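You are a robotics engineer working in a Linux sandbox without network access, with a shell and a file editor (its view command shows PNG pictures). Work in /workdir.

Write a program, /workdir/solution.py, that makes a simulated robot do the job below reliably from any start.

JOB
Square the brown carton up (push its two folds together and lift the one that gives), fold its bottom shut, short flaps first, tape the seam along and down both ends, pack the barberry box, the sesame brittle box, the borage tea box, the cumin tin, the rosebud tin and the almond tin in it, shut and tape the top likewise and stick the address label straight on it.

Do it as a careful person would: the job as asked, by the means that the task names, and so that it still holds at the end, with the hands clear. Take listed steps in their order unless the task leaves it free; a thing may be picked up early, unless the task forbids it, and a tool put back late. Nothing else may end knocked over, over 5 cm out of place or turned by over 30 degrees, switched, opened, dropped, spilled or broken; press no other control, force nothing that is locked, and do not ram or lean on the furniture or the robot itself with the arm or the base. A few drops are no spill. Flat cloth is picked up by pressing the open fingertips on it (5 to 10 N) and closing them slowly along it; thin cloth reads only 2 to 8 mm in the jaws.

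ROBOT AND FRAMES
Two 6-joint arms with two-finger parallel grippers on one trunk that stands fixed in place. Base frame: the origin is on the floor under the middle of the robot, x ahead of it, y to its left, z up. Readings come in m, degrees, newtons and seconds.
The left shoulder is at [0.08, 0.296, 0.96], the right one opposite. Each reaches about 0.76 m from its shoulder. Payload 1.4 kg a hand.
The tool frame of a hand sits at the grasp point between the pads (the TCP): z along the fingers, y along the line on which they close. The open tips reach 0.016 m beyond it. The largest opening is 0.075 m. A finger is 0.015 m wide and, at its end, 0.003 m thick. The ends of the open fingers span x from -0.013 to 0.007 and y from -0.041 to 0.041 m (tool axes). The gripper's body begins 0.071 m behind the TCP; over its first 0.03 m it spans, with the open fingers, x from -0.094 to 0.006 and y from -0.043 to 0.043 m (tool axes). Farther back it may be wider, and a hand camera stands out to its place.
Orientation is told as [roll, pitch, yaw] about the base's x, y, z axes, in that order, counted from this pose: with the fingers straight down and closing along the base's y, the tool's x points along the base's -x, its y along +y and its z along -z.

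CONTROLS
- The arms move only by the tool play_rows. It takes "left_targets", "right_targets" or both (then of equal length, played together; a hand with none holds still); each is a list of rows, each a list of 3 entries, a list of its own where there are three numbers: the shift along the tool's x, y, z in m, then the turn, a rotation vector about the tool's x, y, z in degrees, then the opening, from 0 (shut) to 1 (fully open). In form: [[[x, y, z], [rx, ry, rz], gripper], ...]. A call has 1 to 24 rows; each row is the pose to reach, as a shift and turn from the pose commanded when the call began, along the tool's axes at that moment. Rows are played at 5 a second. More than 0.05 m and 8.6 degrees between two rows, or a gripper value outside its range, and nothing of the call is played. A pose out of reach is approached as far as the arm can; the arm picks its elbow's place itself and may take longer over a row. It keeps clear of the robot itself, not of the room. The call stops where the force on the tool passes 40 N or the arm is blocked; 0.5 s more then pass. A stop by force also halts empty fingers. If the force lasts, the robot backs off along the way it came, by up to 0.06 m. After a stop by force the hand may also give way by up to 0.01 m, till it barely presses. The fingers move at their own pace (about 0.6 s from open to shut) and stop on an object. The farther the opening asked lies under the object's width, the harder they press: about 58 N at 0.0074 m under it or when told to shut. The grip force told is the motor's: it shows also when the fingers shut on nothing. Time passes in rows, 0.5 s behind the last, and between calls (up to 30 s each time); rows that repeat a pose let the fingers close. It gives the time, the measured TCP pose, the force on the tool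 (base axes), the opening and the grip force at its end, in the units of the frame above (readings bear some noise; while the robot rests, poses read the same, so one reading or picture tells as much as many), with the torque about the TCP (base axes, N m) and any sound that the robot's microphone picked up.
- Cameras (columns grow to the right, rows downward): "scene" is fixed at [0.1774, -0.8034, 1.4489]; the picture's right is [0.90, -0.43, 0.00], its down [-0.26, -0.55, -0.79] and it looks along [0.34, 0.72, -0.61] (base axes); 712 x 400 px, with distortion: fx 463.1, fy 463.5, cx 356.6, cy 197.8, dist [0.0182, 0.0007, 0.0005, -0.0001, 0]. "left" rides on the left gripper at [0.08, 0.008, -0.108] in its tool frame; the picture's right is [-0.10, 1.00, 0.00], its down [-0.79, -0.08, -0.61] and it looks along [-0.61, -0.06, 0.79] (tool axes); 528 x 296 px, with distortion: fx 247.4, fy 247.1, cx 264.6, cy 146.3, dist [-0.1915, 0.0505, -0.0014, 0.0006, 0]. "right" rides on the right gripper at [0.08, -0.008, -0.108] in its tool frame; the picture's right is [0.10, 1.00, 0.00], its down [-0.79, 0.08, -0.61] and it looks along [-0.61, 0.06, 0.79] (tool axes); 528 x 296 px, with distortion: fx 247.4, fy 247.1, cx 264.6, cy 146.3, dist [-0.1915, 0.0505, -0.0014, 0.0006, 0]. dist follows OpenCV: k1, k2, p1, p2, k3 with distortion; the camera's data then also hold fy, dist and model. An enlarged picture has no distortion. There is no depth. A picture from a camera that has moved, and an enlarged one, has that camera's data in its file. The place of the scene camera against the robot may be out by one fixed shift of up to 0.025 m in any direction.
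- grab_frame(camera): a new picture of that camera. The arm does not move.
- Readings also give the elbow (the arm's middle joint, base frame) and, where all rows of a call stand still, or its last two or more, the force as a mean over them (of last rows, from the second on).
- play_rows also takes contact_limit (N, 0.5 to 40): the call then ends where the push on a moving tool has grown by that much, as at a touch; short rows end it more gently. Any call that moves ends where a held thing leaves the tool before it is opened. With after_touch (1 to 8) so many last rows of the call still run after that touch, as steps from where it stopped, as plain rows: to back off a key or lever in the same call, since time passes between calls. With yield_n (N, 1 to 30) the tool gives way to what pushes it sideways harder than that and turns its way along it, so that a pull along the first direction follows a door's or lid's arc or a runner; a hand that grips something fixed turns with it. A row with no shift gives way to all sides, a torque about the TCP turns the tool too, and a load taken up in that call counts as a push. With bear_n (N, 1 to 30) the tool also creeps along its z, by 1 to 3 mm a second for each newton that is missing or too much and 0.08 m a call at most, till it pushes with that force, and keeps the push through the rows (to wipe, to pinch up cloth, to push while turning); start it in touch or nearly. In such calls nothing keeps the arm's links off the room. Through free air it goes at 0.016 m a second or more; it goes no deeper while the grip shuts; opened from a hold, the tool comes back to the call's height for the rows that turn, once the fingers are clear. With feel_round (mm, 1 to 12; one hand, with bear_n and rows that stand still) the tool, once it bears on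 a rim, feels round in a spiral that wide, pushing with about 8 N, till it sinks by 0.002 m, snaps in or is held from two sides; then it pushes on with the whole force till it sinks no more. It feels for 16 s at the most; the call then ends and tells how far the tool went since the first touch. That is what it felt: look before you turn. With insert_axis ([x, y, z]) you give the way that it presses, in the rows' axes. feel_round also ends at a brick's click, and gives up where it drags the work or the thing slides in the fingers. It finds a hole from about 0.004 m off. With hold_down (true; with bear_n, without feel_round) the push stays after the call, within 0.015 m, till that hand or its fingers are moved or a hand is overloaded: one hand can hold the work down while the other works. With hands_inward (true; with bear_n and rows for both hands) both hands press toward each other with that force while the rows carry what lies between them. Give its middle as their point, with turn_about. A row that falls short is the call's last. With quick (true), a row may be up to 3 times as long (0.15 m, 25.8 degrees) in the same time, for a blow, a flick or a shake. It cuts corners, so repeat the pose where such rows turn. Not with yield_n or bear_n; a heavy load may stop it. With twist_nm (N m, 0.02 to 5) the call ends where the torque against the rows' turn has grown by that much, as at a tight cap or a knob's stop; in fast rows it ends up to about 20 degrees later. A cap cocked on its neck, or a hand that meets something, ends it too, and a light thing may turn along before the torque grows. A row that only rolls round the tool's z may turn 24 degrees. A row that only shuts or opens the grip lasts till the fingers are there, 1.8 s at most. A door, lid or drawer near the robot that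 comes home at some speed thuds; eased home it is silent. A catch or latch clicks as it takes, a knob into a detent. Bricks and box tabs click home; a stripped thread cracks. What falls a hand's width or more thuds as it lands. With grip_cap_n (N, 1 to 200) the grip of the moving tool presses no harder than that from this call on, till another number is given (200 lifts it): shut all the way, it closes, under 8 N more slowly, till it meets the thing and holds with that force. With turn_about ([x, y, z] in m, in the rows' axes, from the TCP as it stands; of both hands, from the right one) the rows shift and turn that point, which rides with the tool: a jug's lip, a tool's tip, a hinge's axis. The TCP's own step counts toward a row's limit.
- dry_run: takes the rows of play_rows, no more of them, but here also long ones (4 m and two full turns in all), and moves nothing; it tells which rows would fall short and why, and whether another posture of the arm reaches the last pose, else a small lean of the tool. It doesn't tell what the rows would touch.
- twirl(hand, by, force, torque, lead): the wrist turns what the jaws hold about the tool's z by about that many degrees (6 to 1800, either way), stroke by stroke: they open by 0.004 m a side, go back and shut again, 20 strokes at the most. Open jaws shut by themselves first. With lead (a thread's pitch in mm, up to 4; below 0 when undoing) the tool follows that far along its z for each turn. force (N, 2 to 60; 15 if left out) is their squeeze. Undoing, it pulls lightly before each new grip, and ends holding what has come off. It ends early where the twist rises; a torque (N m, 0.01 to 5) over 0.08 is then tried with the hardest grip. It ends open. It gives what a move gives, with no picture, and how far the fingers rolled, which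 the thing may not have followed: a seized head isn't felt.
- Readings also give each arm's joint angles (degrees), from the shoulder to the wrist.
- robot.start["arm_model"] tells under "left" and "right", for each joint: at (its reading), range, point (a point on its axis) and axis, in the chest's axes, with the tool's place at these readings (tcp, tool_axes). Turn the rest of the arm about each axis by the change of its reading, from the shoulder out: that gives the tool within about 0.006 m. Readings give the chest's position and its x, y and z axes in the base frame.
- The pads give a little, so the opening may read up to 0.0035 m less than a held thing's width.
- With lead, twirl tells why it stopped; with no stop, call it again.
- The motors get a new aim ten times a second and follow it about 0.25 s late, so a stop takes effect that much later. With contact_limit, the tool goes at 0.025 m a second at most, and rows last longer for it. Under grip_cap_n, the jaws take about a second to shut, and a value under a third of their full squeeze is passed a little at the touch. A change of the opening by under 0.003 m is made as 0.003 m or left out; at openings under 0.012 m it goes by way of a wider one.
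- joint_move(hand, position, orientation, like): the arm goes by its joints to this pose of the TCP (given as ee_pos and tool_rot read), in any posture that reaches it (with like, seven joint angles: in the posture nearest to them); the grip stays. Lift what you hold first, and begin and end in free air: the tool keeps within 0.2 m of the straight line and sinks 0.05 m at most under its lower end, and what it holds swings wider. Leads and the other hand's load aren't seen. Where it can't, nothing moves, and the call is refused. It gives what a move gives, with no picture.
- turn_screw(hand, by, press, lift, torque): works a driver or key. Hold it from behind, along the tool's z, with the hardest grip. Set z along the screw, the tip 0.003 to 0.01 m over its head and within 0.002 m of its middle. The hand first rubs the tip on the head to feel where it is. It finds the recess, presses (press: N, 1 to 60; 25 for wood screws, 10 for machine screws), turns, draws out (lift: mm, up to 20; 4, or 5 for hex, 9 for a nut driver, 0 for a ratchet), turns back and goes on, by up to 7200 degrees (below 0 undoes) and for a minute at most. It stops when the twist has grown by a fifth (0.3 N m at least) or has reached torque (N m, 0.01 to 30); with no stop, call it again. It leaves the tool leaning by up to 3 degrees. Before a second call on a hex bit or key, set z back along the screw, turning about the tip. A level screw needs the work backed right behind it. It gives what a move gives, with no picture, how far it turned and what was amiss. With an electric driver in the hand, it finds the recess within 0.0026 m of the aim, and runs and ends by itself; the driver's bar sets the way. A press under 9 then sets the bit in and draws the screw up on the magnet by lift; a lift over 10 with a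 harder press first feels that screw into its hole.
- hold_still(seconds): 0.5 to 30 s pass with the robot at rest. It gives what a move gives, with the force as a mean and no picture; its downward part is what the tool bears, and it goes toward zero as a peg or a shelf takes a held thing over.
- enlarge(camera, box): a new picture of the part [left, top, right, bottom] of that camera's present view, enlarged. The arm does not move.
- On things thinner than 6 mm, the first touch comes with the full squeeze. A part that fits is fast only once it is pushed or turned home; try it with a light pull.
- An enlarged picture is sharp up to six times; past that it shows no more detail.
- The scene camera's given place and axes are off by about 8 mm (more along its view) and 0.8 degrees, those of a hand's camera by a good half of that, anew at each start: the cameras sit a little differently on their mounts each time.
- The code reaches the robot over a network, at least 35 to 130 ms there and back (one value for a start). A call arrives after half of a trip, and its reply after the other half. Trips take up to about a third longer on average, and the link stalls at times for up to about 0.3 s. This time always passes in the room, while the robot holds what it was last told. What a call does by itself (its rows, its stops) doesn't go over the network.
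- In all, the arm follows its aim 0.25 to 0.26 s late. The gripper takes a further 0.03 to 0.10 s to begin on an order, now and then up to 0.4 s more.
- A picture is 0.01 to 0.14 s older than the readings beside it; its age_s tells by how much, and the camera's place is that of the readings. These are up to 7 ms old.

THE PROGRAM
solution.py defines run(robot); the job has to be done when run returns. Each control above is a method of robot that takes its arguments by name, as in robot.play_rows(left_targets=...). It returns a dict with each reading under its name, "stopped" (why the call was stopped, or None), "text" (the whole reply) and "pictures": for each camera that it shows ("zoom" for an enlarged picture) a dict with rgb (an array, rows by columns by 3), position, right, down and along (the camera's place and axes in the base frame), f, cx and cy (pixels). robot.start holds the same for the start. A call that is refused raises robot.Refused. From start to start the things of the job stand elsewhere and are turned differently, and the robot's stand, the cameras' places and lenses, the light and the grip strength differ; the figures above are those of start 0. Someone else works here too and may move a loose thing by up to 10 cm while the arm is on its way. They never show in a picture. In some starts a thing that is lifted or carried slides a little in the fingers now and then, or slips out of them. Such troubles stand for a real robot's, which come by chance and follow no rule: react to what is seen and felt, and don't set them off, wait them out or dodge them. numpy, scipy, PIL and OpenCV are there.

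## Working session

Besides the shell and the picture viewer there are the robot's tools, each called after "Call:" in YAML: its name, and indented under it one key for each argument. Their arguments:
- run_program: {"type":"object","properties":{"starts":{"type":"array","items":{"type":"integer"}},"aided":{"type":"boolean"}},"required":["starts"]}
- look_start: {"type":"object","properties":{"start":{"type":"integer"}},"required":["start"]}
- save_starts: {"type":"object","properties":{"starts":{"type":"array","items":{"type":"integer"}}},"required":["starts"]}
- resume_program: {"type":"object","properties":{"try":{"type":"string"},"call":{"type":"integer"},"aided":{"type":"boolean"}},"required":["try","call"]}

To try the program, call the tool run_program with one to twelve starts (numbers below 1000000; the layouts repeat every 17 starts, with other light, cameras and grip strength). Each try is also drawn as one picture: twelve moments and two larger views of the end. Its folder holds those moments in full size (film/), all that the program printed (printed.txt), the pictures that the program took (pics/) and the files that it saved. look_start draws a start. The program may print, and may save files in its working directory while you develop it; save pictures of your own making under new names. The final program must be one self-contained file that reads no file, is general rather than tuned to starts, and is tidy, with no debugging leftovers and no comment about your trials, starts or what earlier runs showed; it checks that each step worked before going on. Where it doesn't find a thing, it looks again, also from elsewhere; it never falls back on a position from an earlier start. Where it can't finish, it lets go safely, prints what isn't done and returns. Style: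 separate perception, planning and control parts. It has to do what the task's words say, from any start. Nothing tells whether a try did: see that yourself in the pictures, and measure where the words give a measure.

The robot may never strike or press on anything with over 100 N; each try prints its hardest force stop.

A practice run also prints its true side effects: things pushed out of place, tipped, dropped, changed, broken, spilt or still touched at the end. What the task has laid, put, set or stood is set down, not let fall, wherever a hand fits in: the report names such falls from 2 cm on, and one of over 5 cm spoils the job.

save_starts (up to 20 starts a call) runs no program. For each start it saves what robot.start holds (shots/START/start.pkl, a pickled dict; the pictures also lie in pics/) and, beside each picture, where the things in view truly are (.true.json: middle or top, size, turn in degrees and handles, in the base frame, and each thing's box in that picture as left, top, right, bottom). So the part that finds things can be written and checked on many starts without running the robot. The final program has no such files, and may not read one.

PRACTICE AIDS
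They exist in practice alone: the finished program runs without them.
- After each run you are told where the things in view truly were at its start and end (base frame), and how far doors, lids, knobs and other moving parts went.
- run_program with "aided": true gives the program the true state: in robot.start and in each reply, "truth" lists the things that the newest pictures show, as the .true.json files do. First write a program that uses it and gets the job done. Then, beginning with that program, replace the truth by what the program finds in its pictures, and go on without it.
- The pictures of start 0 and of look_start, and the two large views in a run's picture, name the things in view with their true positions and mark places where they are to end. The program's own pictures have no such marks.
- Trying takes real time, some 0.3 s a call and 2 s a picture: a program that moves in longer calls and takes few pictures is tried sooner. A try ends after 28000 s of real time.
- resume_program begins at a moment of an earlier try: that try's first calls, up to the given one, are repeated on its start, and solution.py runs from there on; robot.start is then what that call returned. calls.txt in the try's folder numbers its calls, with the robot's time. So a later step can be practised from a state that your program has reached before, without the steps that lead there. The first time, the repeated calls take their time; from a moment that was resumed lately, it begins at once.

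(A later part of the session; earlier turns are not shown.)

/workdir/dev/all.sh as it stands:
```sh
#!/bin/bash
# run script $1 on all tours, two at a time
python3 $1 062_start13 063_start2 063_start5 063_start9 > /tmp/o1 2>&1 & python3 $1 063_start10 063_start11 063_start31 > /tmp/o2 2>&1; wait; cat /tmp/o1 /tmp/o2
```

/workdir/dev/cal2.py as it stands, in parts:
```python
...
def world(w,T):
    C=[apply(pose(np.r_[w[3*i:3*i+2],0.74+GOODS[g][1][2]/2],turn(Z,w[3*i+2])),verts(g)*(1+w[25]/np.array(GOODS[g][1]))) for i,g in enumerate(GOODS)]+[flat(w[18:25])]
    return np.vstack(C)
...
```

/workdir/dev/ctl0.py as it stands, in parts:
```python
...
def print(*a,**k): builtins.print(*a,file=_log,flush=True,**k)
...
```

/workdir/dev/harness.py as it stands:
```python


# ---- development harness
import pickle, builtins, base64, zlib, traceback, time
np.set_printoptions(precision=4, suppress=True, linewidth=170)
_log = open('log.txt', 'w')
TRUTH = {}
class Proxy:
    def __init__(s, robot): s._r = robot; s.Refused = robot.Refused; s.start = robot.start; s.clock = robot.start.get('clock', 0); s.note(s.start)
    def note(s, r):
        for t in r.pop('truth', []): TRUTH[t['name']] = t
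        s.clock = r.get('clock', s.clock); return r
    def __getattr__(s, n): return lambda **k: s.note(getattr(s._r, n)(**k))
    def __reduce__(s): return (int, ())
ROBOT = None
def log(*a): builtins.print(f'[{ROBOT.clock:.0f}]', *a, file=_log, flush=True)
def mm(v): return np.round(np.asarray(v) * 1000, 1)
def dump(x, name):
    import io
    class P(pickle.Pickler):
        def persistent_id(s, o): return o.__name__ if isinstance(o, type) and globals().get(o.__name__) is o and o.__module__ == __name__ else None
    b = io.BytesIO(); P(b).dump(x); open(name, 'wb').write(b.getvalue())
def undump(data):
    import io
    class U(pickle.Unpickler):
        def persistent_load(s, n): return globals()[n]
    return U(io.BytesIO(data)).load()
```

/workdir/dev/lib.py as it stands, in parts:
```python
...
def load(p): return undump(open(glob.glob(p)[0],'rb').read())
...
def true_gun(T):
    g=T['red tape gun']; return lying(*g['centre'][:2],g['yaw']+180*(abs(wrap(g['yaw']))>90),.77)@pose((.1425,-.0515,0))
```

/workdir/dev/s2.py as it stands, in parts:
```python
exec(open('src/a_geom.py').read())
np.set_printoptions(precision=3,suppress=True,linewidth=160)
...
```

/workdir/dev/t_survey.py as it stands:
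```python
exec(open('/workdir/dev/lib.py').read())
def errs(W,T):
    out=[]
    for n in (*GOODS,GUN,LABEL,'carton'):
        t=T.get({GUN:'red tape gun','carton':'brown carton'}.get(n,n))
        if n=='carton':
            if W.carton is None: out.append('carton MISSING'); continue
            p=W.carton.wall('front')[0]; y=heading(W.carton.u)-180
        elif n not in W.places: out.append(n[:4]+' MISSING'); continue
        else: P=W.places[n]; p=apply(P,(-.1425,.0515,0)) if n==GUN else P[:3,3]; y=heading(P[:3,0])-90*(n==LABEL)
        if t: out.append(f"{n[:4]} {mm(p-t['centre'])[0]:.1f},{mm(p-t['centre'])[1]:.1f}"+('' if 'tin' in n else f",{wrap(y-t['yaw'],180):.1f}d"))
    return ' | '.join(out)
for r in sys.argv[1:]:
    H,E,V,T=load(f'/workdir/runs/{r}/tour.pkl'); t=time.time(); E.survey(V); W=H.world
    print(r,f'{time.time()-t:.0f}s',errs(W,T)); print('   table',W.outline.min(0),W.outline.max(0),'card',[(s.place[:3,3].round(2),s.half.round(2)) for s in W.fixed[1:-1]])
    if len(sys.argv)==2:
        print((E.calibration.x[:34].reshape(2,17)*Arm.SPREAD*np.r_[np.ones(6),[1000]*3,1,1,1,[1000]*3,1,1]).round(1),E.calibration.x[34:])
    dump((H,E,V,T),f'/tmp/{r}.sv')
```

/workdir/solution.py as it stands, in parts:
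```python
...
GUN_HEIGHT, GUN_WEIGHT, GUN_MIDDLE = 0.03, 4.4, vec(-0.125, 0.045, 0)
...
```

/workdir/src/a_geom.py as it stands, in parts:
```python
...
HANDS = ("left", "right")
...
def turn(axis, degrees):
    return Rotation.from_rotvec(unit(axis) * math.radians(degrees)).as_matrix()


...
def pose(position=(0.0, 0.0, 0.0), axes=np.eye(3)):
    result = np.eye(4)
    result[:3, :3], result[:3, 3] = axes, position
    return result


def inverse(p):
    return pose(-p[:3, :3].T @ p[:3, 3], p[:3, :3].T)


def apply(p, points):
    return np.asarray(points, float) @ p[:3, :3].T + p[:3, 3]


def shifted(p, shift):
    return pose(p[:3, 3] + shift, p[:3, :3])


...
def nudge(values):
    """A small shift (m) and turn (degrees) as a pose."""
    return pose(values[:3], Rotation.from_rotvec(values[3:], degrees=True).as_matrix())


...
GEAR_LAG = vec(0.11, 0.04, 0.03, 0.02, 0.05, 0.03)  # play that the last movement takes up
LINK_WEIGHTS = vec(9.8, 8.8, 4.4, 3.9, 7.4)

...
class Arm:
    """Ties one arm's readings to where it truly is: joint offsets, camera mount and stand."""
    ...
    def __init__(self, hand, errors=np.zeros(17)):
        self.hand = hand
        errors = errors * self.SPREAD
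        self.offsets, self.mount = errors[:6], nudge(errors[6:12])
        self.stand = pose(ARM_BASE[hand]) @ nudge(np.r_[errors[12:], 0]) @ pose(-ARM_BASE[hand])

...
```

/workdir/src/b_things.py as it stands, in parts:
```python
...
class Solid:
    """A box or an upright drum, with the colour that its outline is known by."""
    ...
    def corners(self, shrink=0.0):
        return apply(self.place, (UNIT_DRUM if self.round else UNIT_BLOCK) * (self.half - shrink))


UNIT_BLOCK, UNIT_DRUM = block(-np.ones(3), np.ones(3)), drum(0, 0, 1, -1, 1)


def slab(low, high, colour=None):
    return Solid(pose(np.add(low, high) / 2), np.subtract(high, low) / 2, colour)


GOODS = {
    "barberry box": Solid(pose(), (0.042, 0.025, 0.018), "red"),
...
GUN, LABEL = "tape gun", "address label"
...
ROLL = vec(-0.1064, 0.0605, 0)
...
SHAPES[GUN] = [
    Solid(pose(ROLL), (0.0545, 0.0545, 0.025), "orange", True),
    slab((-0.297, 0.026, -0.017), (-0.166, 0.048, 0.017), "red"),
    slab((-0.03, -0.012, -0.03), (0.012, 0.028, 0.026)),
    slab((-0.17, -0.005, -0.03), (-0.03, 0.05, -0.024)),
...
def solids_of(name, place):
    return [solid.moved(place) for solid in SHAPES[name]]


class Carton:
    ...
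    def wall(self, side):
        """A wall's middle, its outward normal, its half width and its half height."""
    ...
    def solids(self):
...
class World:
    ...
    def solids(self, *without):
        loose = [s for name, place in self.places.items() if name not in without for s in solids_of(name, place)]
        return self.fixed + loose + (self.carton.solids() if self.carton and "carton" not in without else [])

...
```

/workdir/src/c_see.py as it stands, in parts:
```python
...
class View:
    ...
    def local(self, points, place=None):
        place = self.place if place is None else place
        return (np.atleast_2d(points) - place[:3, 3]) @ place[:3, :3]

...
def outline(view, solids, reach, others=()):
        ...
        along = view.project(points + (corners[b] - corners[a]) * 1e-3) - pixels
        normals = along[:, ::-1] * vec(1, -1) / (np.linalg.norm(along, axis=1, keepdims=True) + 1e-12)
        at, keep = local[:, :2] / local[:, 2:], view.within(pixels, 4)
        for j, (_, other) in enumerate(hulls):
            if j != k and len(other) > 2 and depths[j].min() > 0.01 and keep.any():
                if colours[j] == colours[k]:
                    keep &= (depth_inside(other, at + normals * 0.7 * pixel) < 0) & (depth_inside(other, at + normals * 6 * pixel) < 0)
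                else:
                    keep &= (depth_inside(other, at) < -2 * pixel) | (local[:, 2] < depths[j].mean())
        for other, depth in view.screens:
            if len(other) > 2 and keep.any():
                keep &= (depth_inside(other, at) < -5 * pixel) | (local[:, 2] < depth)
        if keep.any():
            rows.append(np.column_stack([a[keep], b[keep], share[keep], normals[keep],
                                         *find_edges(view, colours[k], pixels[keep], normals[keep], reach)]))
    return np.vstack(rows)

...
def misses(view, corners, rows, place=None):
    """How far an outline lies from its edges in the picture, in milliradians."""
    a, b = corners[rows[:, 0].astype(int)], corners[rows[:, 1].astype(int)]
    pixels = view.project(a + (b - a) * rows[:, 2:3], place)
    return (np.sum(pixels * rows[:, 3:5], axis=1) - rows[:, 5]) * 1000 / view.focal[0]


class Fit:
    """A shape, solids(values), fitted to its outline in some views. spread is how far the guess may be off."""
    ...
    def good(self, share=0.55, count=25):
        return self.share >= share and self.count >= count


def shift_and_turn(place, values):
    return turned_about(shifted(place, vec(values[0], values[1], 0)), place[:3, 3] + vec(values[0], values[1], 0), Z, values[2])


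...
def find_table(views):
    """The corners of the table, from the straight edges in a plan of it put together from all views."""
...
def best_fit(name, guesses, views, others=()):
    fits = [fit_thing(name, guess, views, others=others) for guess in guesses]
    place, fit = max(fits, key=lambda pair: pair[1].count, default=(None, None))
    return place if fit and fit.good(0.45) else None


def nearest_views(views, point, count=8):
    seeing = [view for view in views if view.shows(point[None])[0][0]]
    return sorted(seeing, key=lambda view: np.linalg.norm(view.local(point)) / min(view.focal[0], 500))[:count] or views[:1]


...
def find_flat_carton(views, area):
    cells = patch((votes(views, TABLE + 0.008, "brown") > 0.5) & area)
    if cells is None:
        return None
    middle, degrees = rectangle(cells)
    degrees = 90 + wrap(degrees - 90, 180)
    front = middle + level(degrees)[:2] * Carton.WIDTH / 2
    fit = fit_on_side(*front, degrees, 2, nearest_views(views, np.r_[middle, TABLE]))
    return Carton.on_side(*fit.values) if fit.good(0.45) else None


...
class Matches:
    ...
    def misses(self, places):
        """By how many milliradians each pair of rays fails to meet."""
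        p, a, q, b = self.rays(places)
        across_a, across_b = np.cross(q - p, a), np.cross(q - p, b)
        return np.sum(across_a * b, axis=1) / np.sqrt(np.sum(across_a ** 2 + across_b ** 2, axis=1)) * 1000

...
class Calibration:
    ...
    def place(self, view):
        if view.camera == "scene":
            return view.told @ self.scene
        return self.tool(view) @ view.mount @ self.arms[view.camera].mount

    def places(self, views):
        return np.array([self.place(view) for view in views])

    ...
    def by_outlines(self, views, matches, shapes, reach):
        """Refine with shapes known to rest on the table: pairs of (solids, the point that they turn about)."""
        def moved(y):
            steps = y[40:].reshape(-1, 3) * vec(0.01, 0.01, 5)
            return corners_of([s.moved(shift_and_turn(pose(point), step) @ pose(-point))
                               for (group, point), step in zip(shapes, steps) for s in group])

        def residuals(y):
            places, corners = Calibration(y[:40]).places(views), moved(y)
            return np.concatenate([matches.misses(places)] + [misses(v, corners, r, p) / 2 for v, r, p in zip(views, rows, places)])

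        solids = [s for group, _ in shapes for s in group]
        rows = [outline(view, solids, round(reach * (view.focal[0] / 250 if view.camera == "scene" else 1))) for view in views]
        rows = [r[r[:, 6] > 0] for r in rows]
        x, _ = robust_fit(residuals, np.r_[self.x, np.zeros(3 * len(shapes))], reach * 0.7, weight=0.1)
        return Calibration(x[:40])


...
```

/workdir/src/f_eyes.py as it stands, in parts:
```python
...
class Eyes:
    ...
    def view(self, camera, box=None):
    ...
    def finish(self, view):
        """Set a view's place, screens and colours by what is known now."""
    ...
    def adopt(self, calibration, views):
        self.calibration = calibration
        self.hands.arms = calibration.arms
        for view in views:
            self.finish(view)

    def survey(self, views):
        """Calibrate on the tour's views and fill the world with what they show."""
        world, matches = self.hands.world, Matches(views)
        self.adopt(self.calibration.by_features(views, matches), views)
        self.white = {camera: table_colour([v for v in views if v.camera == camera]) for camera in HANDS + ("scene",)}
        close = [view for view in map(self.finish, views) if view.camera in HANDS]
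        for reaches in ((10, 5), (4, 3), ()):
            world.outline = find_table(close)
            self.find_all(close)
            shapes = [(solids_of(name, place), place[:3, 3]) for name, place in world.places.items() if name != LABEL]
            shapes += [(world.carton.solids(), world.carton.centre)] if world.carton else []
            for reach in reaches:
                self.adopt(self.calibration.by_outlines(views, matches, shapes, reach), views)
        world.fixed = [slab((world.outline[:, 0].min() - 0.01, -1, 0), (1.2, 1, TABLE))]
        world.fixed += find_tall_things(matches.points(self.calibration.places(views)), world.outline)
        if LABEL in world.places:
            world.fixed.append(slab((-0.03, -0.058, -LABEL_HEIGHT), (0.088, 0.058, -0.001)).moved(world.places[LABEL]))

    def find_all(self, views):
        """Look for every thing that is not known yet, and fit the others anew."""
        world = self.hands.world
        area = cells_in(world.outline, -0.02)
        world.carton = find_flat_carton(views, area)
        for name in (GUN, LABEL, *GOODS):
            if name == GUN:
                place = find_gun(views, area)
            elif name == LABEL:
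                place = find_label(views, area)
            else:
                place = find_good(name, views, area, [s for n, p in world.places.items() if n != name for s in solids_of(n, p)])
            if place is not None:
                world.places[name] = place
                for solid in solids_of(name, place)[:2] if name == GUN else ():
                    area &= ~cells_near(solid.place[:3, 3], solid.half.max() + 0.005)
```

View /workdir/view/a.png

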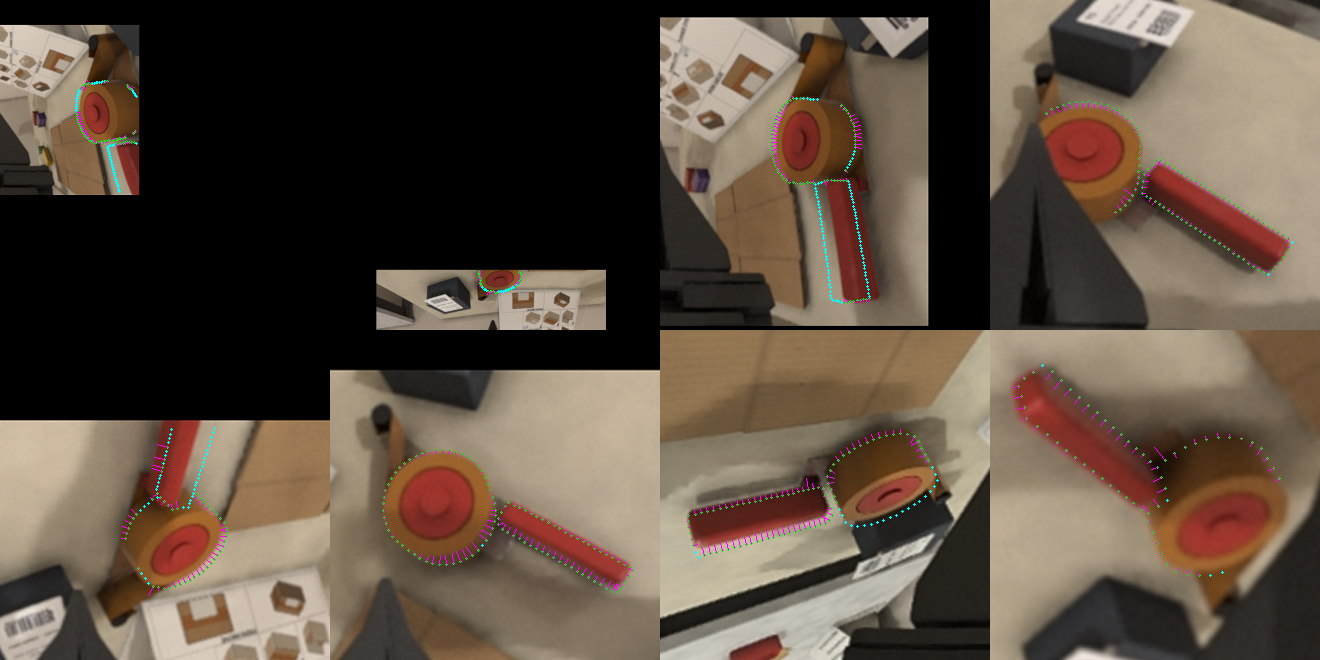

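```bash
cd /workdir; cat > /tmp/m.py <<'EOF'
exec(open('/workdir/dev/lib.py').read())
for r in sys.argv[1:]:
    H,E,V,T=load(f'/tmp/{r}.sv'); C=[v for v in V if v.camera in HANDS]
    off=H.world.carton.wall('front')[0]-T['brown carton']['centre']; off[2]=0
    G=shifted(true_gun(T),off); N=nearest_views(C,apply(G,GUN_MIDDLE),14)
    def h(v): return [Solid(G@pose(v[:3],turn(Z,v[6])@turn(Y,v[7])),v[3:6],'red')]
    f=Fit(h,(-.2315,.037,0,.065,.011,.015,0,0),[.01]*3+[.005]*3+[3,3],N,(.02,.012,.008,.005,.004))
    def ro(v): return [Solid(G@pose(v[:3]),(v[3],v[3],v[4]),'orange',True)]
    g=Fit(ro,(-.1064,.0605,0,.0545,.025),[.01]*3+[.005]*2,N,(.012,.008,.005,.004))
    def hu(v): return [Solid(G@pose(v[:3]),(v[3],v[3],.0015),'red',True)]
    k=Fit(hu,(-.1064,.0605,0.025,.036),[.01]*3+[.005],N,(.012,.008,.005,.004))
    print(r[4:],'h',mm(f.values[:6]),f.values[6:].round(1),round(f.share,2),'roll',mm(g.values),round(g.share,2),'hub',mm(k.values),round(k.share,2))
EOF
dev/all.sh /tmp/m.py; grep -n -A12 "def gungrip" dev/ctl0.py
```

```text
start13 h [-231.2   31.8   -8.4   65.2    9.2   16.5] [0.5 0.3] 0.95 roll [-106.7   59.8   -6.6   52.7   26.1] 0.58 hub [-106.6   59.9   16.5   36.7] 0.97
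start2 h [-233.1   35.6   -1.7   65.1    9.8   15.9] [-0.5  0. ] 0.94 roll [-108.6   59.6    0.9   52.6   25.9] 0.49 hub [-107.7   61.9   22.9   36.6] 0.95
start5 h [-231.    33.2   -6.7   64.8   10.    15.8] [-0.3  0.5] 0.94 roll [-106.7   60.1   -4.5   53.3   25.1] 0.64 hub [-106.4   59.9   17.9   36.4] 0.97
start9 h [-227.    32.9   -5.2   64.8    9.4   16.5] [0.8 0.2] 0.94 roll [-103.1   62.1   -4.    53.1   25.8] 0.62 hub [-102.7   62.3   19.2   36.5] 0.99
start10 h [-228.9   33.4   -0.5   64.6   10.7   15.5] [-0.   0.1] 0.92 roll [-104.9   60.1    0.3   53.3   26.1] 0.62 hub [-104.4   60.9   24.1   36.7] 0.96
start11 h [-230.6   32.3   -8.5   65.3   10.1   16.1] [-0.2  0.5] 0.93 roll [-107.2   61.1   -6.4   52.8   25.7] 0.64 hub [-106.    60.1   16.2   36.4] 0.98
start31 h [-234.1   35.4   -1.    64.9   10.2   15.7] [-1.1  0.6] 0.94 roll [-109.2   60.6    0.3   54.2   24.7] 0.62 hub [-109.1   60.1   22.7   36.7] 0.97
112:def gungrip(flip,tau=0,gx=-0.185,gz=-0.002):
113-    return pose((gx,0.037,gz),tool_axes(-Z*cosd(tau)+X*sind(tau),X if flip else -X))
114-def gundown(P,H,psi):
115-    t=level(H); gx=-Z*cosd(psi)-t*sind(psi); gy=-t*cosd(psi)+Z*sind(psi)
116-    return pose(P,np.column_stack([gx,gy,np.cross(gx,gy)]))
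117-def jcmd(h,T,loads):
118-    q=joints_for(h,T)[0]; w=np.zeros(6)
119-    for f,p in loads: w+=np.r_[f,np.cross(p-T[:3,3],f)]
120-    return arm_frames(h,q+np.degrees(jacobian(h,q).T@w/JOINT_STIFFNESS))[1]
121-GW=4.4; GC=vec(-0.125,0.045,0)
122-def guncmd(G,F,push=vec(0,0,0)): return jcmd('right',G@F,[(Z*GW,apply(G,GC)),(push,G[:3,3])])
123-def gunstate(A,F,say='',H=None):
124-    G=A.meas('right')@inverse(F); t=level(H) if H is not None else X
```

```bash
cd /workdir; grep -n -A22 "^def outline" src/c_see.py
```

```text
115:def outline(view, solids, reach, others=()):
116-    """Seek the solids' outline within reach pixels. Rows: corner, corner, share, normal (2), where found, whether found."""
117-    corners = corners_of(solids)
118-    ends = np.cumsum([len(UNIT_DRUM if s.round else UNIT_BLOCK) for s in solids])
119-    groups = np.split(np.arange(len(corners)), ends[:-1])
120-    bodies = [corners[group] for group in groups] + [s.corners() for s in others]
121-    colours = [s.colour for s in solids] + [s.colour for s in others]
122-    hulls, depths = [view.hull(body) for body in bodies], [view.local(body)[:, 2] for body in bodies]
123-    rows, pixel = [np.zeros((0, 7))], 1 / view.focal[0]
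124-    for k, (group, (order, flat)) in enumerate(zip(groups, hulls)):
125-        if colours[k] is None or depths[k].min() < 0.02 or len(order) < 3:
126-            continue
127-        lengths = np.linalg.norm(np.roll(flat, -1, 0) - flat, axis=1) / pixel
128-        stops = np.cumsum(lengths)
129-        marks = np.arange(1, stops[-1], max(4, stops[-1] / 120))
130-        edge = np.searchsorted(stops, marks)
131-        share = 1 - (stops[edge] - marks) / lengths[edge]
132-        a, b = group[order[edge]], group[np.roll(order, -1)[edge]]
133-        points = corners[a] + (corners[b] - corners[a]) * share[:, None]
134-        pixels, local = view.project(points), view.local(points)
135-        along = view.project(points + (corners[b] - corners[a]) * 1e-3) - pixels
136-        normals = along[:, ::-1] * vec(1, -1) / (np.linalg.norm(along, axis=1, keepdims=True) + 1e-12)
137-        at, keep = local[:, :2] / local[:, 2:], view.within(pixels, 4)
```

```bash
cd /workdir; python3 - <<'EOF'
s=open('src/c_see.py').read()
s=s.replace('''    colours = [s.colour for s in solids] + [s.colour for s in others]
''','''    every = [*solids, *others]
    colours = [s.colour for s in every]
''').replace("| (local[:, 2] < depths[j].mean())","| ~every[j].hides(view.place[:3, 3], points)")
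open('src/c_see.py','w').write(s)
s=open('src/b_things.py').read()
s=s.replace('''(self.half - shrink))

''','''(self.half - shrink))

    def hides(self, eye, points):
        """Whether the box round this solid lies between an eye and each point."""
        into = inverse(self.place)
        start = apply(into, eye)
        crossings = (np.array([-self.half, self.half]) - start)[:, None] / (apply(into, points) - start + 1e-12)
        enter, leave = crossings.min(0).max(1), crossings.max(0).min(1)
        return (enter < leave + 0.02) & (enter < 0.99)

''',1)
a=s.index('    Solid(pose(ROLL)'); b=s.index('    slab((-0.03, -0.012')
s=s[:a]+'''    Solid(pose(ROLL + Z * 0.0235), (0.0376, 0.0376, 0.0025), "red", True),
    slab((-0.2975, 0.024, -0.018), (-0.1655, 0.046, 0.016), "red"),
    Solid(pose(ROLL - Z * 0.004), (0.0545, 0.0545, 0.025), None, True),
'''+s[b:]
open('src/b_things.py','w').write(s)
s=open('src/f_eyes.py').read()
s=s.replace(" for name, place in world.places.items() if name != LABEL]"," for name, place in world.places.items()]").replace("solids_of(name, place)[:2] if name == GUN","solids_of(name, place)[1:3] if name == GUN")
open('src/f_eyes.py','w').write(s)
EOF
dev/all.sh dev/t_survey.py
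```

```text
062_start13 22s barb 7.5,1.7,1.3d | sesa 5.6,-0.4,0.3d | bora 4.9,1.4,-1.7d | cumi 6.1,1.1 | rose 5.4,-0.8 | almo 5.9,0.6 | tape MISSING | addr -3.5,4.3,-0.2d | cart 6.4,-0.8,-0.3d
   table [ 0.245 -0.64 ] [0.845 0.655] card [(array([ 0.78, -0.05,  0.75]), array([0.1 , 0.24, 0.27]))]
063_start2 22s barb -10.7,-0.7,0.2d | sesa -11.2,-1.1,-0.0d | bora -8.2,-2.1,0.2d | cumi -9.8,-1.4 | rose -9.9,0.3 | almo -10.7,-2.9 | tape -13.1,-2.5,0.3d | addr -15.4,-2.6,-0.3d | cart -11.8,-3.0,-0.2d
   table [ 0.25  -0.645] [0.85 0.65] card [(array([0.85, 0.05, 0.75]), array([0.1 , 0.24, 0.28]))]
063_start5 22s barb -7.8,3.5,-0.9d | sesa -7.6,4.1,-1.0d | bora -7.3,2.6,0.5d | cumi -5.7,4.3 | rose -6.7,4.4 | almo -6.9,3.1 | tape -8.5,1.3,0.5d | addr -12.0,6.6,0.3d | cart -7.5,3.0,-0.1d
   table [ 0.255 -0.69 ] [0.855 0.605] card [(array([ 0.82, -0.01,  0.75]), array([0.1 , 0.24, 0.28]))]
063_start9 17s barb -7.0,5.2,0.1d | sesa -7.6,7.1,1.1d | bora -8.6,7.5,1.0d | cumi -7.0,4.7 | rose -8.5,6.9 | almo -5.7,7.3 | tape -0.5,5.8,1.8d | addr 1.3,4.4,0.0d | cart -4.0,4.4,0.9d
   table [ 0.31 -0.69] [0.91  0.605] card [(array([ 0.89, -0.04,  0.75]), array([0.1 , 0.24, 0.28]))]
063_start10 24s barb -7.4,3.8,0.3d | sesa -6.7,5.7,0.4d | bora -7.2,6.7,1.2d | cumi -6.1,5.1 | rose -7.3,6.1 | almo -7.2,5.9 | tape -3.1,3.6,1.0d | addr -3.3,3.2,0.6d | cart -6.4,4.1,-0.0d
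   table [ 0.21  -0.595] [0.81 0.7 ] card [(array([0.79, 0.13, 0.75]), array([0.1 , 0.25, 0.28]))]
063_start11 20s barb -6.7,3.8,-0.9d | sesa -6.2,3.6,-0.1d | bora -5.8,4.0,-0.8d | cumi -7.3,4.8 | rose -6.8,4.7 | almo -7.5,6.3 | tape -5.5,2.4,0.4d | addr -5.5,1.9,-0.1d | cart -6.2,2.3,0.2d
   table [ 0.21  -0.545] [0.81 0.75] card [(array([0.77, 0.17, 0.75]), array([0.1 , 0.22, 0.27]))]
063_start31 23s barb 3.9,-4.2,-0.4d | sesa 4.6,-5.0,-0.6d | bora 1.3,-8.3,-3.1d | cumi 6.4,-2.0 | rose 4.2,-2.3 | almo 6.8,-6.6 | tape 0.0,-5.4,-0.1d | addr -3.2,-6.9,-0.7d | cart 2.9,-5.5,-0.7d
   table [ 0.22 -0.75] [0.82  0.545] card [(array([ 0.79, -0.06,  0.76]), array([0.1 , 0.24, 0.27]))]
```

```bash
cd /workdir; cat > /tmp/m.py <<'EOF'
exec(open('/workdir/dev/lib.py').read())
r=sys.argv[1]
H,E,V,T,M=load(f'/tmp/{r}.c'); V=[E.finish(v) for v in V]; C=[v for v in V if v.camera in HANDS]; W=H.world
def zs():
    out=[]
    for n,P in W.places.items():
        N=nearest_views(C,P[:3,3],12)
        f=Fit(lambda v:solids_of(n,shifted(shift_and_turn(P,v),Z*v[3])),np.zeros(4),(.02,.02,20,.02),N); out.append(f'{n[:4]} {f.values[3]*1000:.1f}({f.share:.2f})')
    print(' '.join(out), 'sift',np.median(np.abs(M.misses(E.calibration.places(V)))).round(3))
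W.outline=find_table(C); E.find_all(C); W.places.setdefault(GUN,true_gun(T)); zs()
for reach in (10,5,4,3):
    shapes=[(solids_of(n,P),P[:3,3]) for n,P in W.places.items()]+[(W.carton.solids(),W.carton.centre)]
    E.adopt(E.calibration.by_outlines(V,M,shapes,reach),V); E.find_all(C); zs()
print((E.calibration.x[:34].reshape(2,17)*Arm.SPREAD*np.r_[np.ones(6),[1000]*3,1,1,1,[1000]*3,1,1]).round(1),E.calibration.x[34:])
EOF
python3 /tmp/m.py 062_start13 > /tmp/o1 & python3 /tmp/m.py 063_start5; wait; cat /tmp/o1
```

```text
addr -8.1(0.93) sesa -12.2(0.94) cumi -8.3(0.88) rose -6.6(0.95) almo -6.4(0.76) tape -7.9(0.85) sift 1.607
addr -2.8(0.93) sesa -5.7(0.95) cumi -2.3(0.88) rose -0.2(0.97) almo -0.7(0.77) tape -4.0(0.84) barb -0.9(0.93) bora -5.1(0.85) sift 1.678
addr -1.3(0.94) sesa -2.0(0.97) cumi -0.5(0.89) rose 0.4(0.97) almo 0.8(0.75) tape -2.0(0.87) barb -0.4(0.93) bora -2.2(0.86) sift 1.655
addr -0.5(0.94) sesa -0.8(0.96) cumi 0.1(0.89) rose 0.4(0.97) almo 1.3(0.75) tape -0.9(0.89) barb -0.4(0.93) bora -1.1(0.87) sift 1.655
addr -0.0(0.94) sesa -0.4(0.96) cumi 0.2(0.88) rose 0.3(0.97) almo 1.3(0.75) tape -0.2(0.93) barb -0.3(0.93) bora -0.8(0.87) sift 1.653
[[ -0.1   1.   -0.2   1.2   1.    1.9   3.9  -3.1   0.8   0.1  -0.3   0.1  -2.1  -1.9  -1.7  -0.1  -1.4]
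 [ -0.    0.2   0.1  -1.4   0.   -0.8  -0.1   0.6  -7.6  -0.    0.2  -0.1 -10.6   1.4   1.2   0.2  -0.7]] [-0.2204  1.0311  0.7795  1.3255 -0.312  -0.4218]
addr -11.4(0.86) cumi -9.4(0.86) rose -4.1(0.92) almo -7.2(0.53) tape -9.1(0.82) sift 2.007
addr -3.8(0.85) cumi -2.3(0.86) rose -0.1(0.92) almo -4.1(0.49) tape -4.1(0.84) barb -3.6(0.79) sesa -2.9(0.98) bora -2.7(0.83) sift 2.045
addr -2.0(0.85) cumi -0.6(0.87) rose 1.0(0.92) almo -2.9(0.49) tape -2.3(0.85) barb -1.1(0.80) sesa -1.2(0.98) bora -0.1(0.84) sift 2.033
addr -1.1(0.84) cumi -0.3(0.87) rose 1.5(0.92) almo -2.0(0.50) tape -1.5(0.86) barb -0.9(0.79) sesa -0.8(0.98) bora 0.4(0.84) sift 2.043
addr -0.7(0.83) cumi -0.1(0.86) rose 1.7(0.92) almo -1.8(0.50) tape -1.2(0.88) barb -0.8(0.79) sesa -0.6(0.98) bora 0.6(0.84) sift 2.053
[[ 0.1  0.2  0.3 -2.1 -0.5 -1.6 -1.6 -7.4  2.7  0.2  0.  -0.3 -2.7  1.5 -0.3  0.1 -1. ]
 [ 0.1  0.9 -0.1 -3.5 -0.6  0.3 -0.7 -0.4  1.7 -0.3 -0.2  0.3 -9.   0.3  1.9 -0.1 -1.3]] [ 0.5452  0.3754 -0.3135 -0.1532  0.4521  0.0619]
```

```bash
cd /workdir; python3 - <<'EOF'
s=open('src/c_see.py').read()
s=s.replace("return place if fit and fit.good(0.45) else None","return place if fit and fit.good(0.22) else None").replace("if fit.good(0.45) else None","if fit.good(0.3) else None")
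s=s.replace("reach * 0.7, weight=0.1)","reach * 0.9, weight=0.1, steps=5)")
open('src/c_see.py','w').write(s)
s=open('src/a_geom.py').read()
s=s.replace("nudge(np.r_[errors[12:], 0])","nudge(np.r_[errors[12:16], errors[16] + STAND_LEAN, 0])").replace("LINK_WEIGHTS =","STAND_LEAN = -0.8\nLINK_WEIGHTS =",1)
open('src/a_geom.py','w').write(s)
s=open('src/f_eyes.py').read()
s=s.replace("((10, 5), (4, 3), ())","((10, 6), (5, 4, 3), ())")
open('src/f_eyes.py','w').write(s)
EOF
dev/all.sh dev/t_survey.py | grep -v table
```

```text
062_start13 25s barb 10.2,0.4,1.0d | sesa 8.2,-0.4,0.3d | bora 7.7,0.1,-2.2d | cumi 8.9,0.9 | rose 8.0,-0.1 | almo 8.8,0.7 | tape 7.9,-1.9,1.3d | addr 7.2,-2.7,-0.2d | cart 8.0,-1.1,-0.6d
063_start2 25s barb -6.5,-0.6,0.4d | sesa -6.7,-0.9,0.1d | bora -3.1,-1.7,0.0d | cumi -5.3,-1.1 | rose -5.6,0.5 | almo -5.6,-2.7 | tape -8.3,-2.6,0.3d | addr -9.3,-3.4,-0.6d | cart -7.1,-2.7,-0.2d
063_start5 23s barb -2.7,2.8,-0.6d | sesa -1.7,3.5,-0.6d | bora -1.1,1.2,0.2d | cumi -0.5,3.5 | rose -1.9,3.5 | almo -1.7,2.4 | tape -1.6,1.5,1.3d | addr -1.9,0.7,0.3d | cart -2.3,1.8,-0.0d
063_start9 21s barb -2.5,5.0,-0.0d | sesa -3.0,7.2,1.0d | bora -3.9,7.6,0.9d | cumi -2.7,4.9 | rose -4.1,7.1 | almo -0.6,7.0 | tape 4.4,5.2,1.8d | addr 6.6,3.0,-0.0d | cart 0.3,4.4,0.8d
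063_start10 24s barb -3.7,4.0,1.0d | sesa -3.3,5.9,0.5d | bora -3.9,6.7,1.1d | cumi -2.6,4.7 | rose -3.8,6.2 | almo -3.7,6.5 | tape 0.9,3.7,1.0d | addr 1.3,3.1,0.7d | cart -2.9,4.4,-0.0d
063_start11 24s barb -2.8,4.1,-0.8d | sesa -1.6,4.2,-0.2d | bora -1.0,4.3,-1.4d | cumi -3.1,5.0 | rose -2.4,5.3 | almo -3.2,6.5 | tape -1.1,2.3,0.6d | addr -1.4,1.7,-0.0d | cart -2.1,2.6,0.3d
063_start31 23s barb 6.3,-4.0,-0.5d | sesa 7.0,-5.1,-0.6d | bora 4.1,-8.3,-3.2d | cumi 8.8,-2.1 | rose 6.6,-2.4 | almo 9.1,-6.8 | tape 2.6,-5.5,0.0d | addr -0.2,-7.4,-0.7d | cart 5.5,-5.4,-0.7d
```

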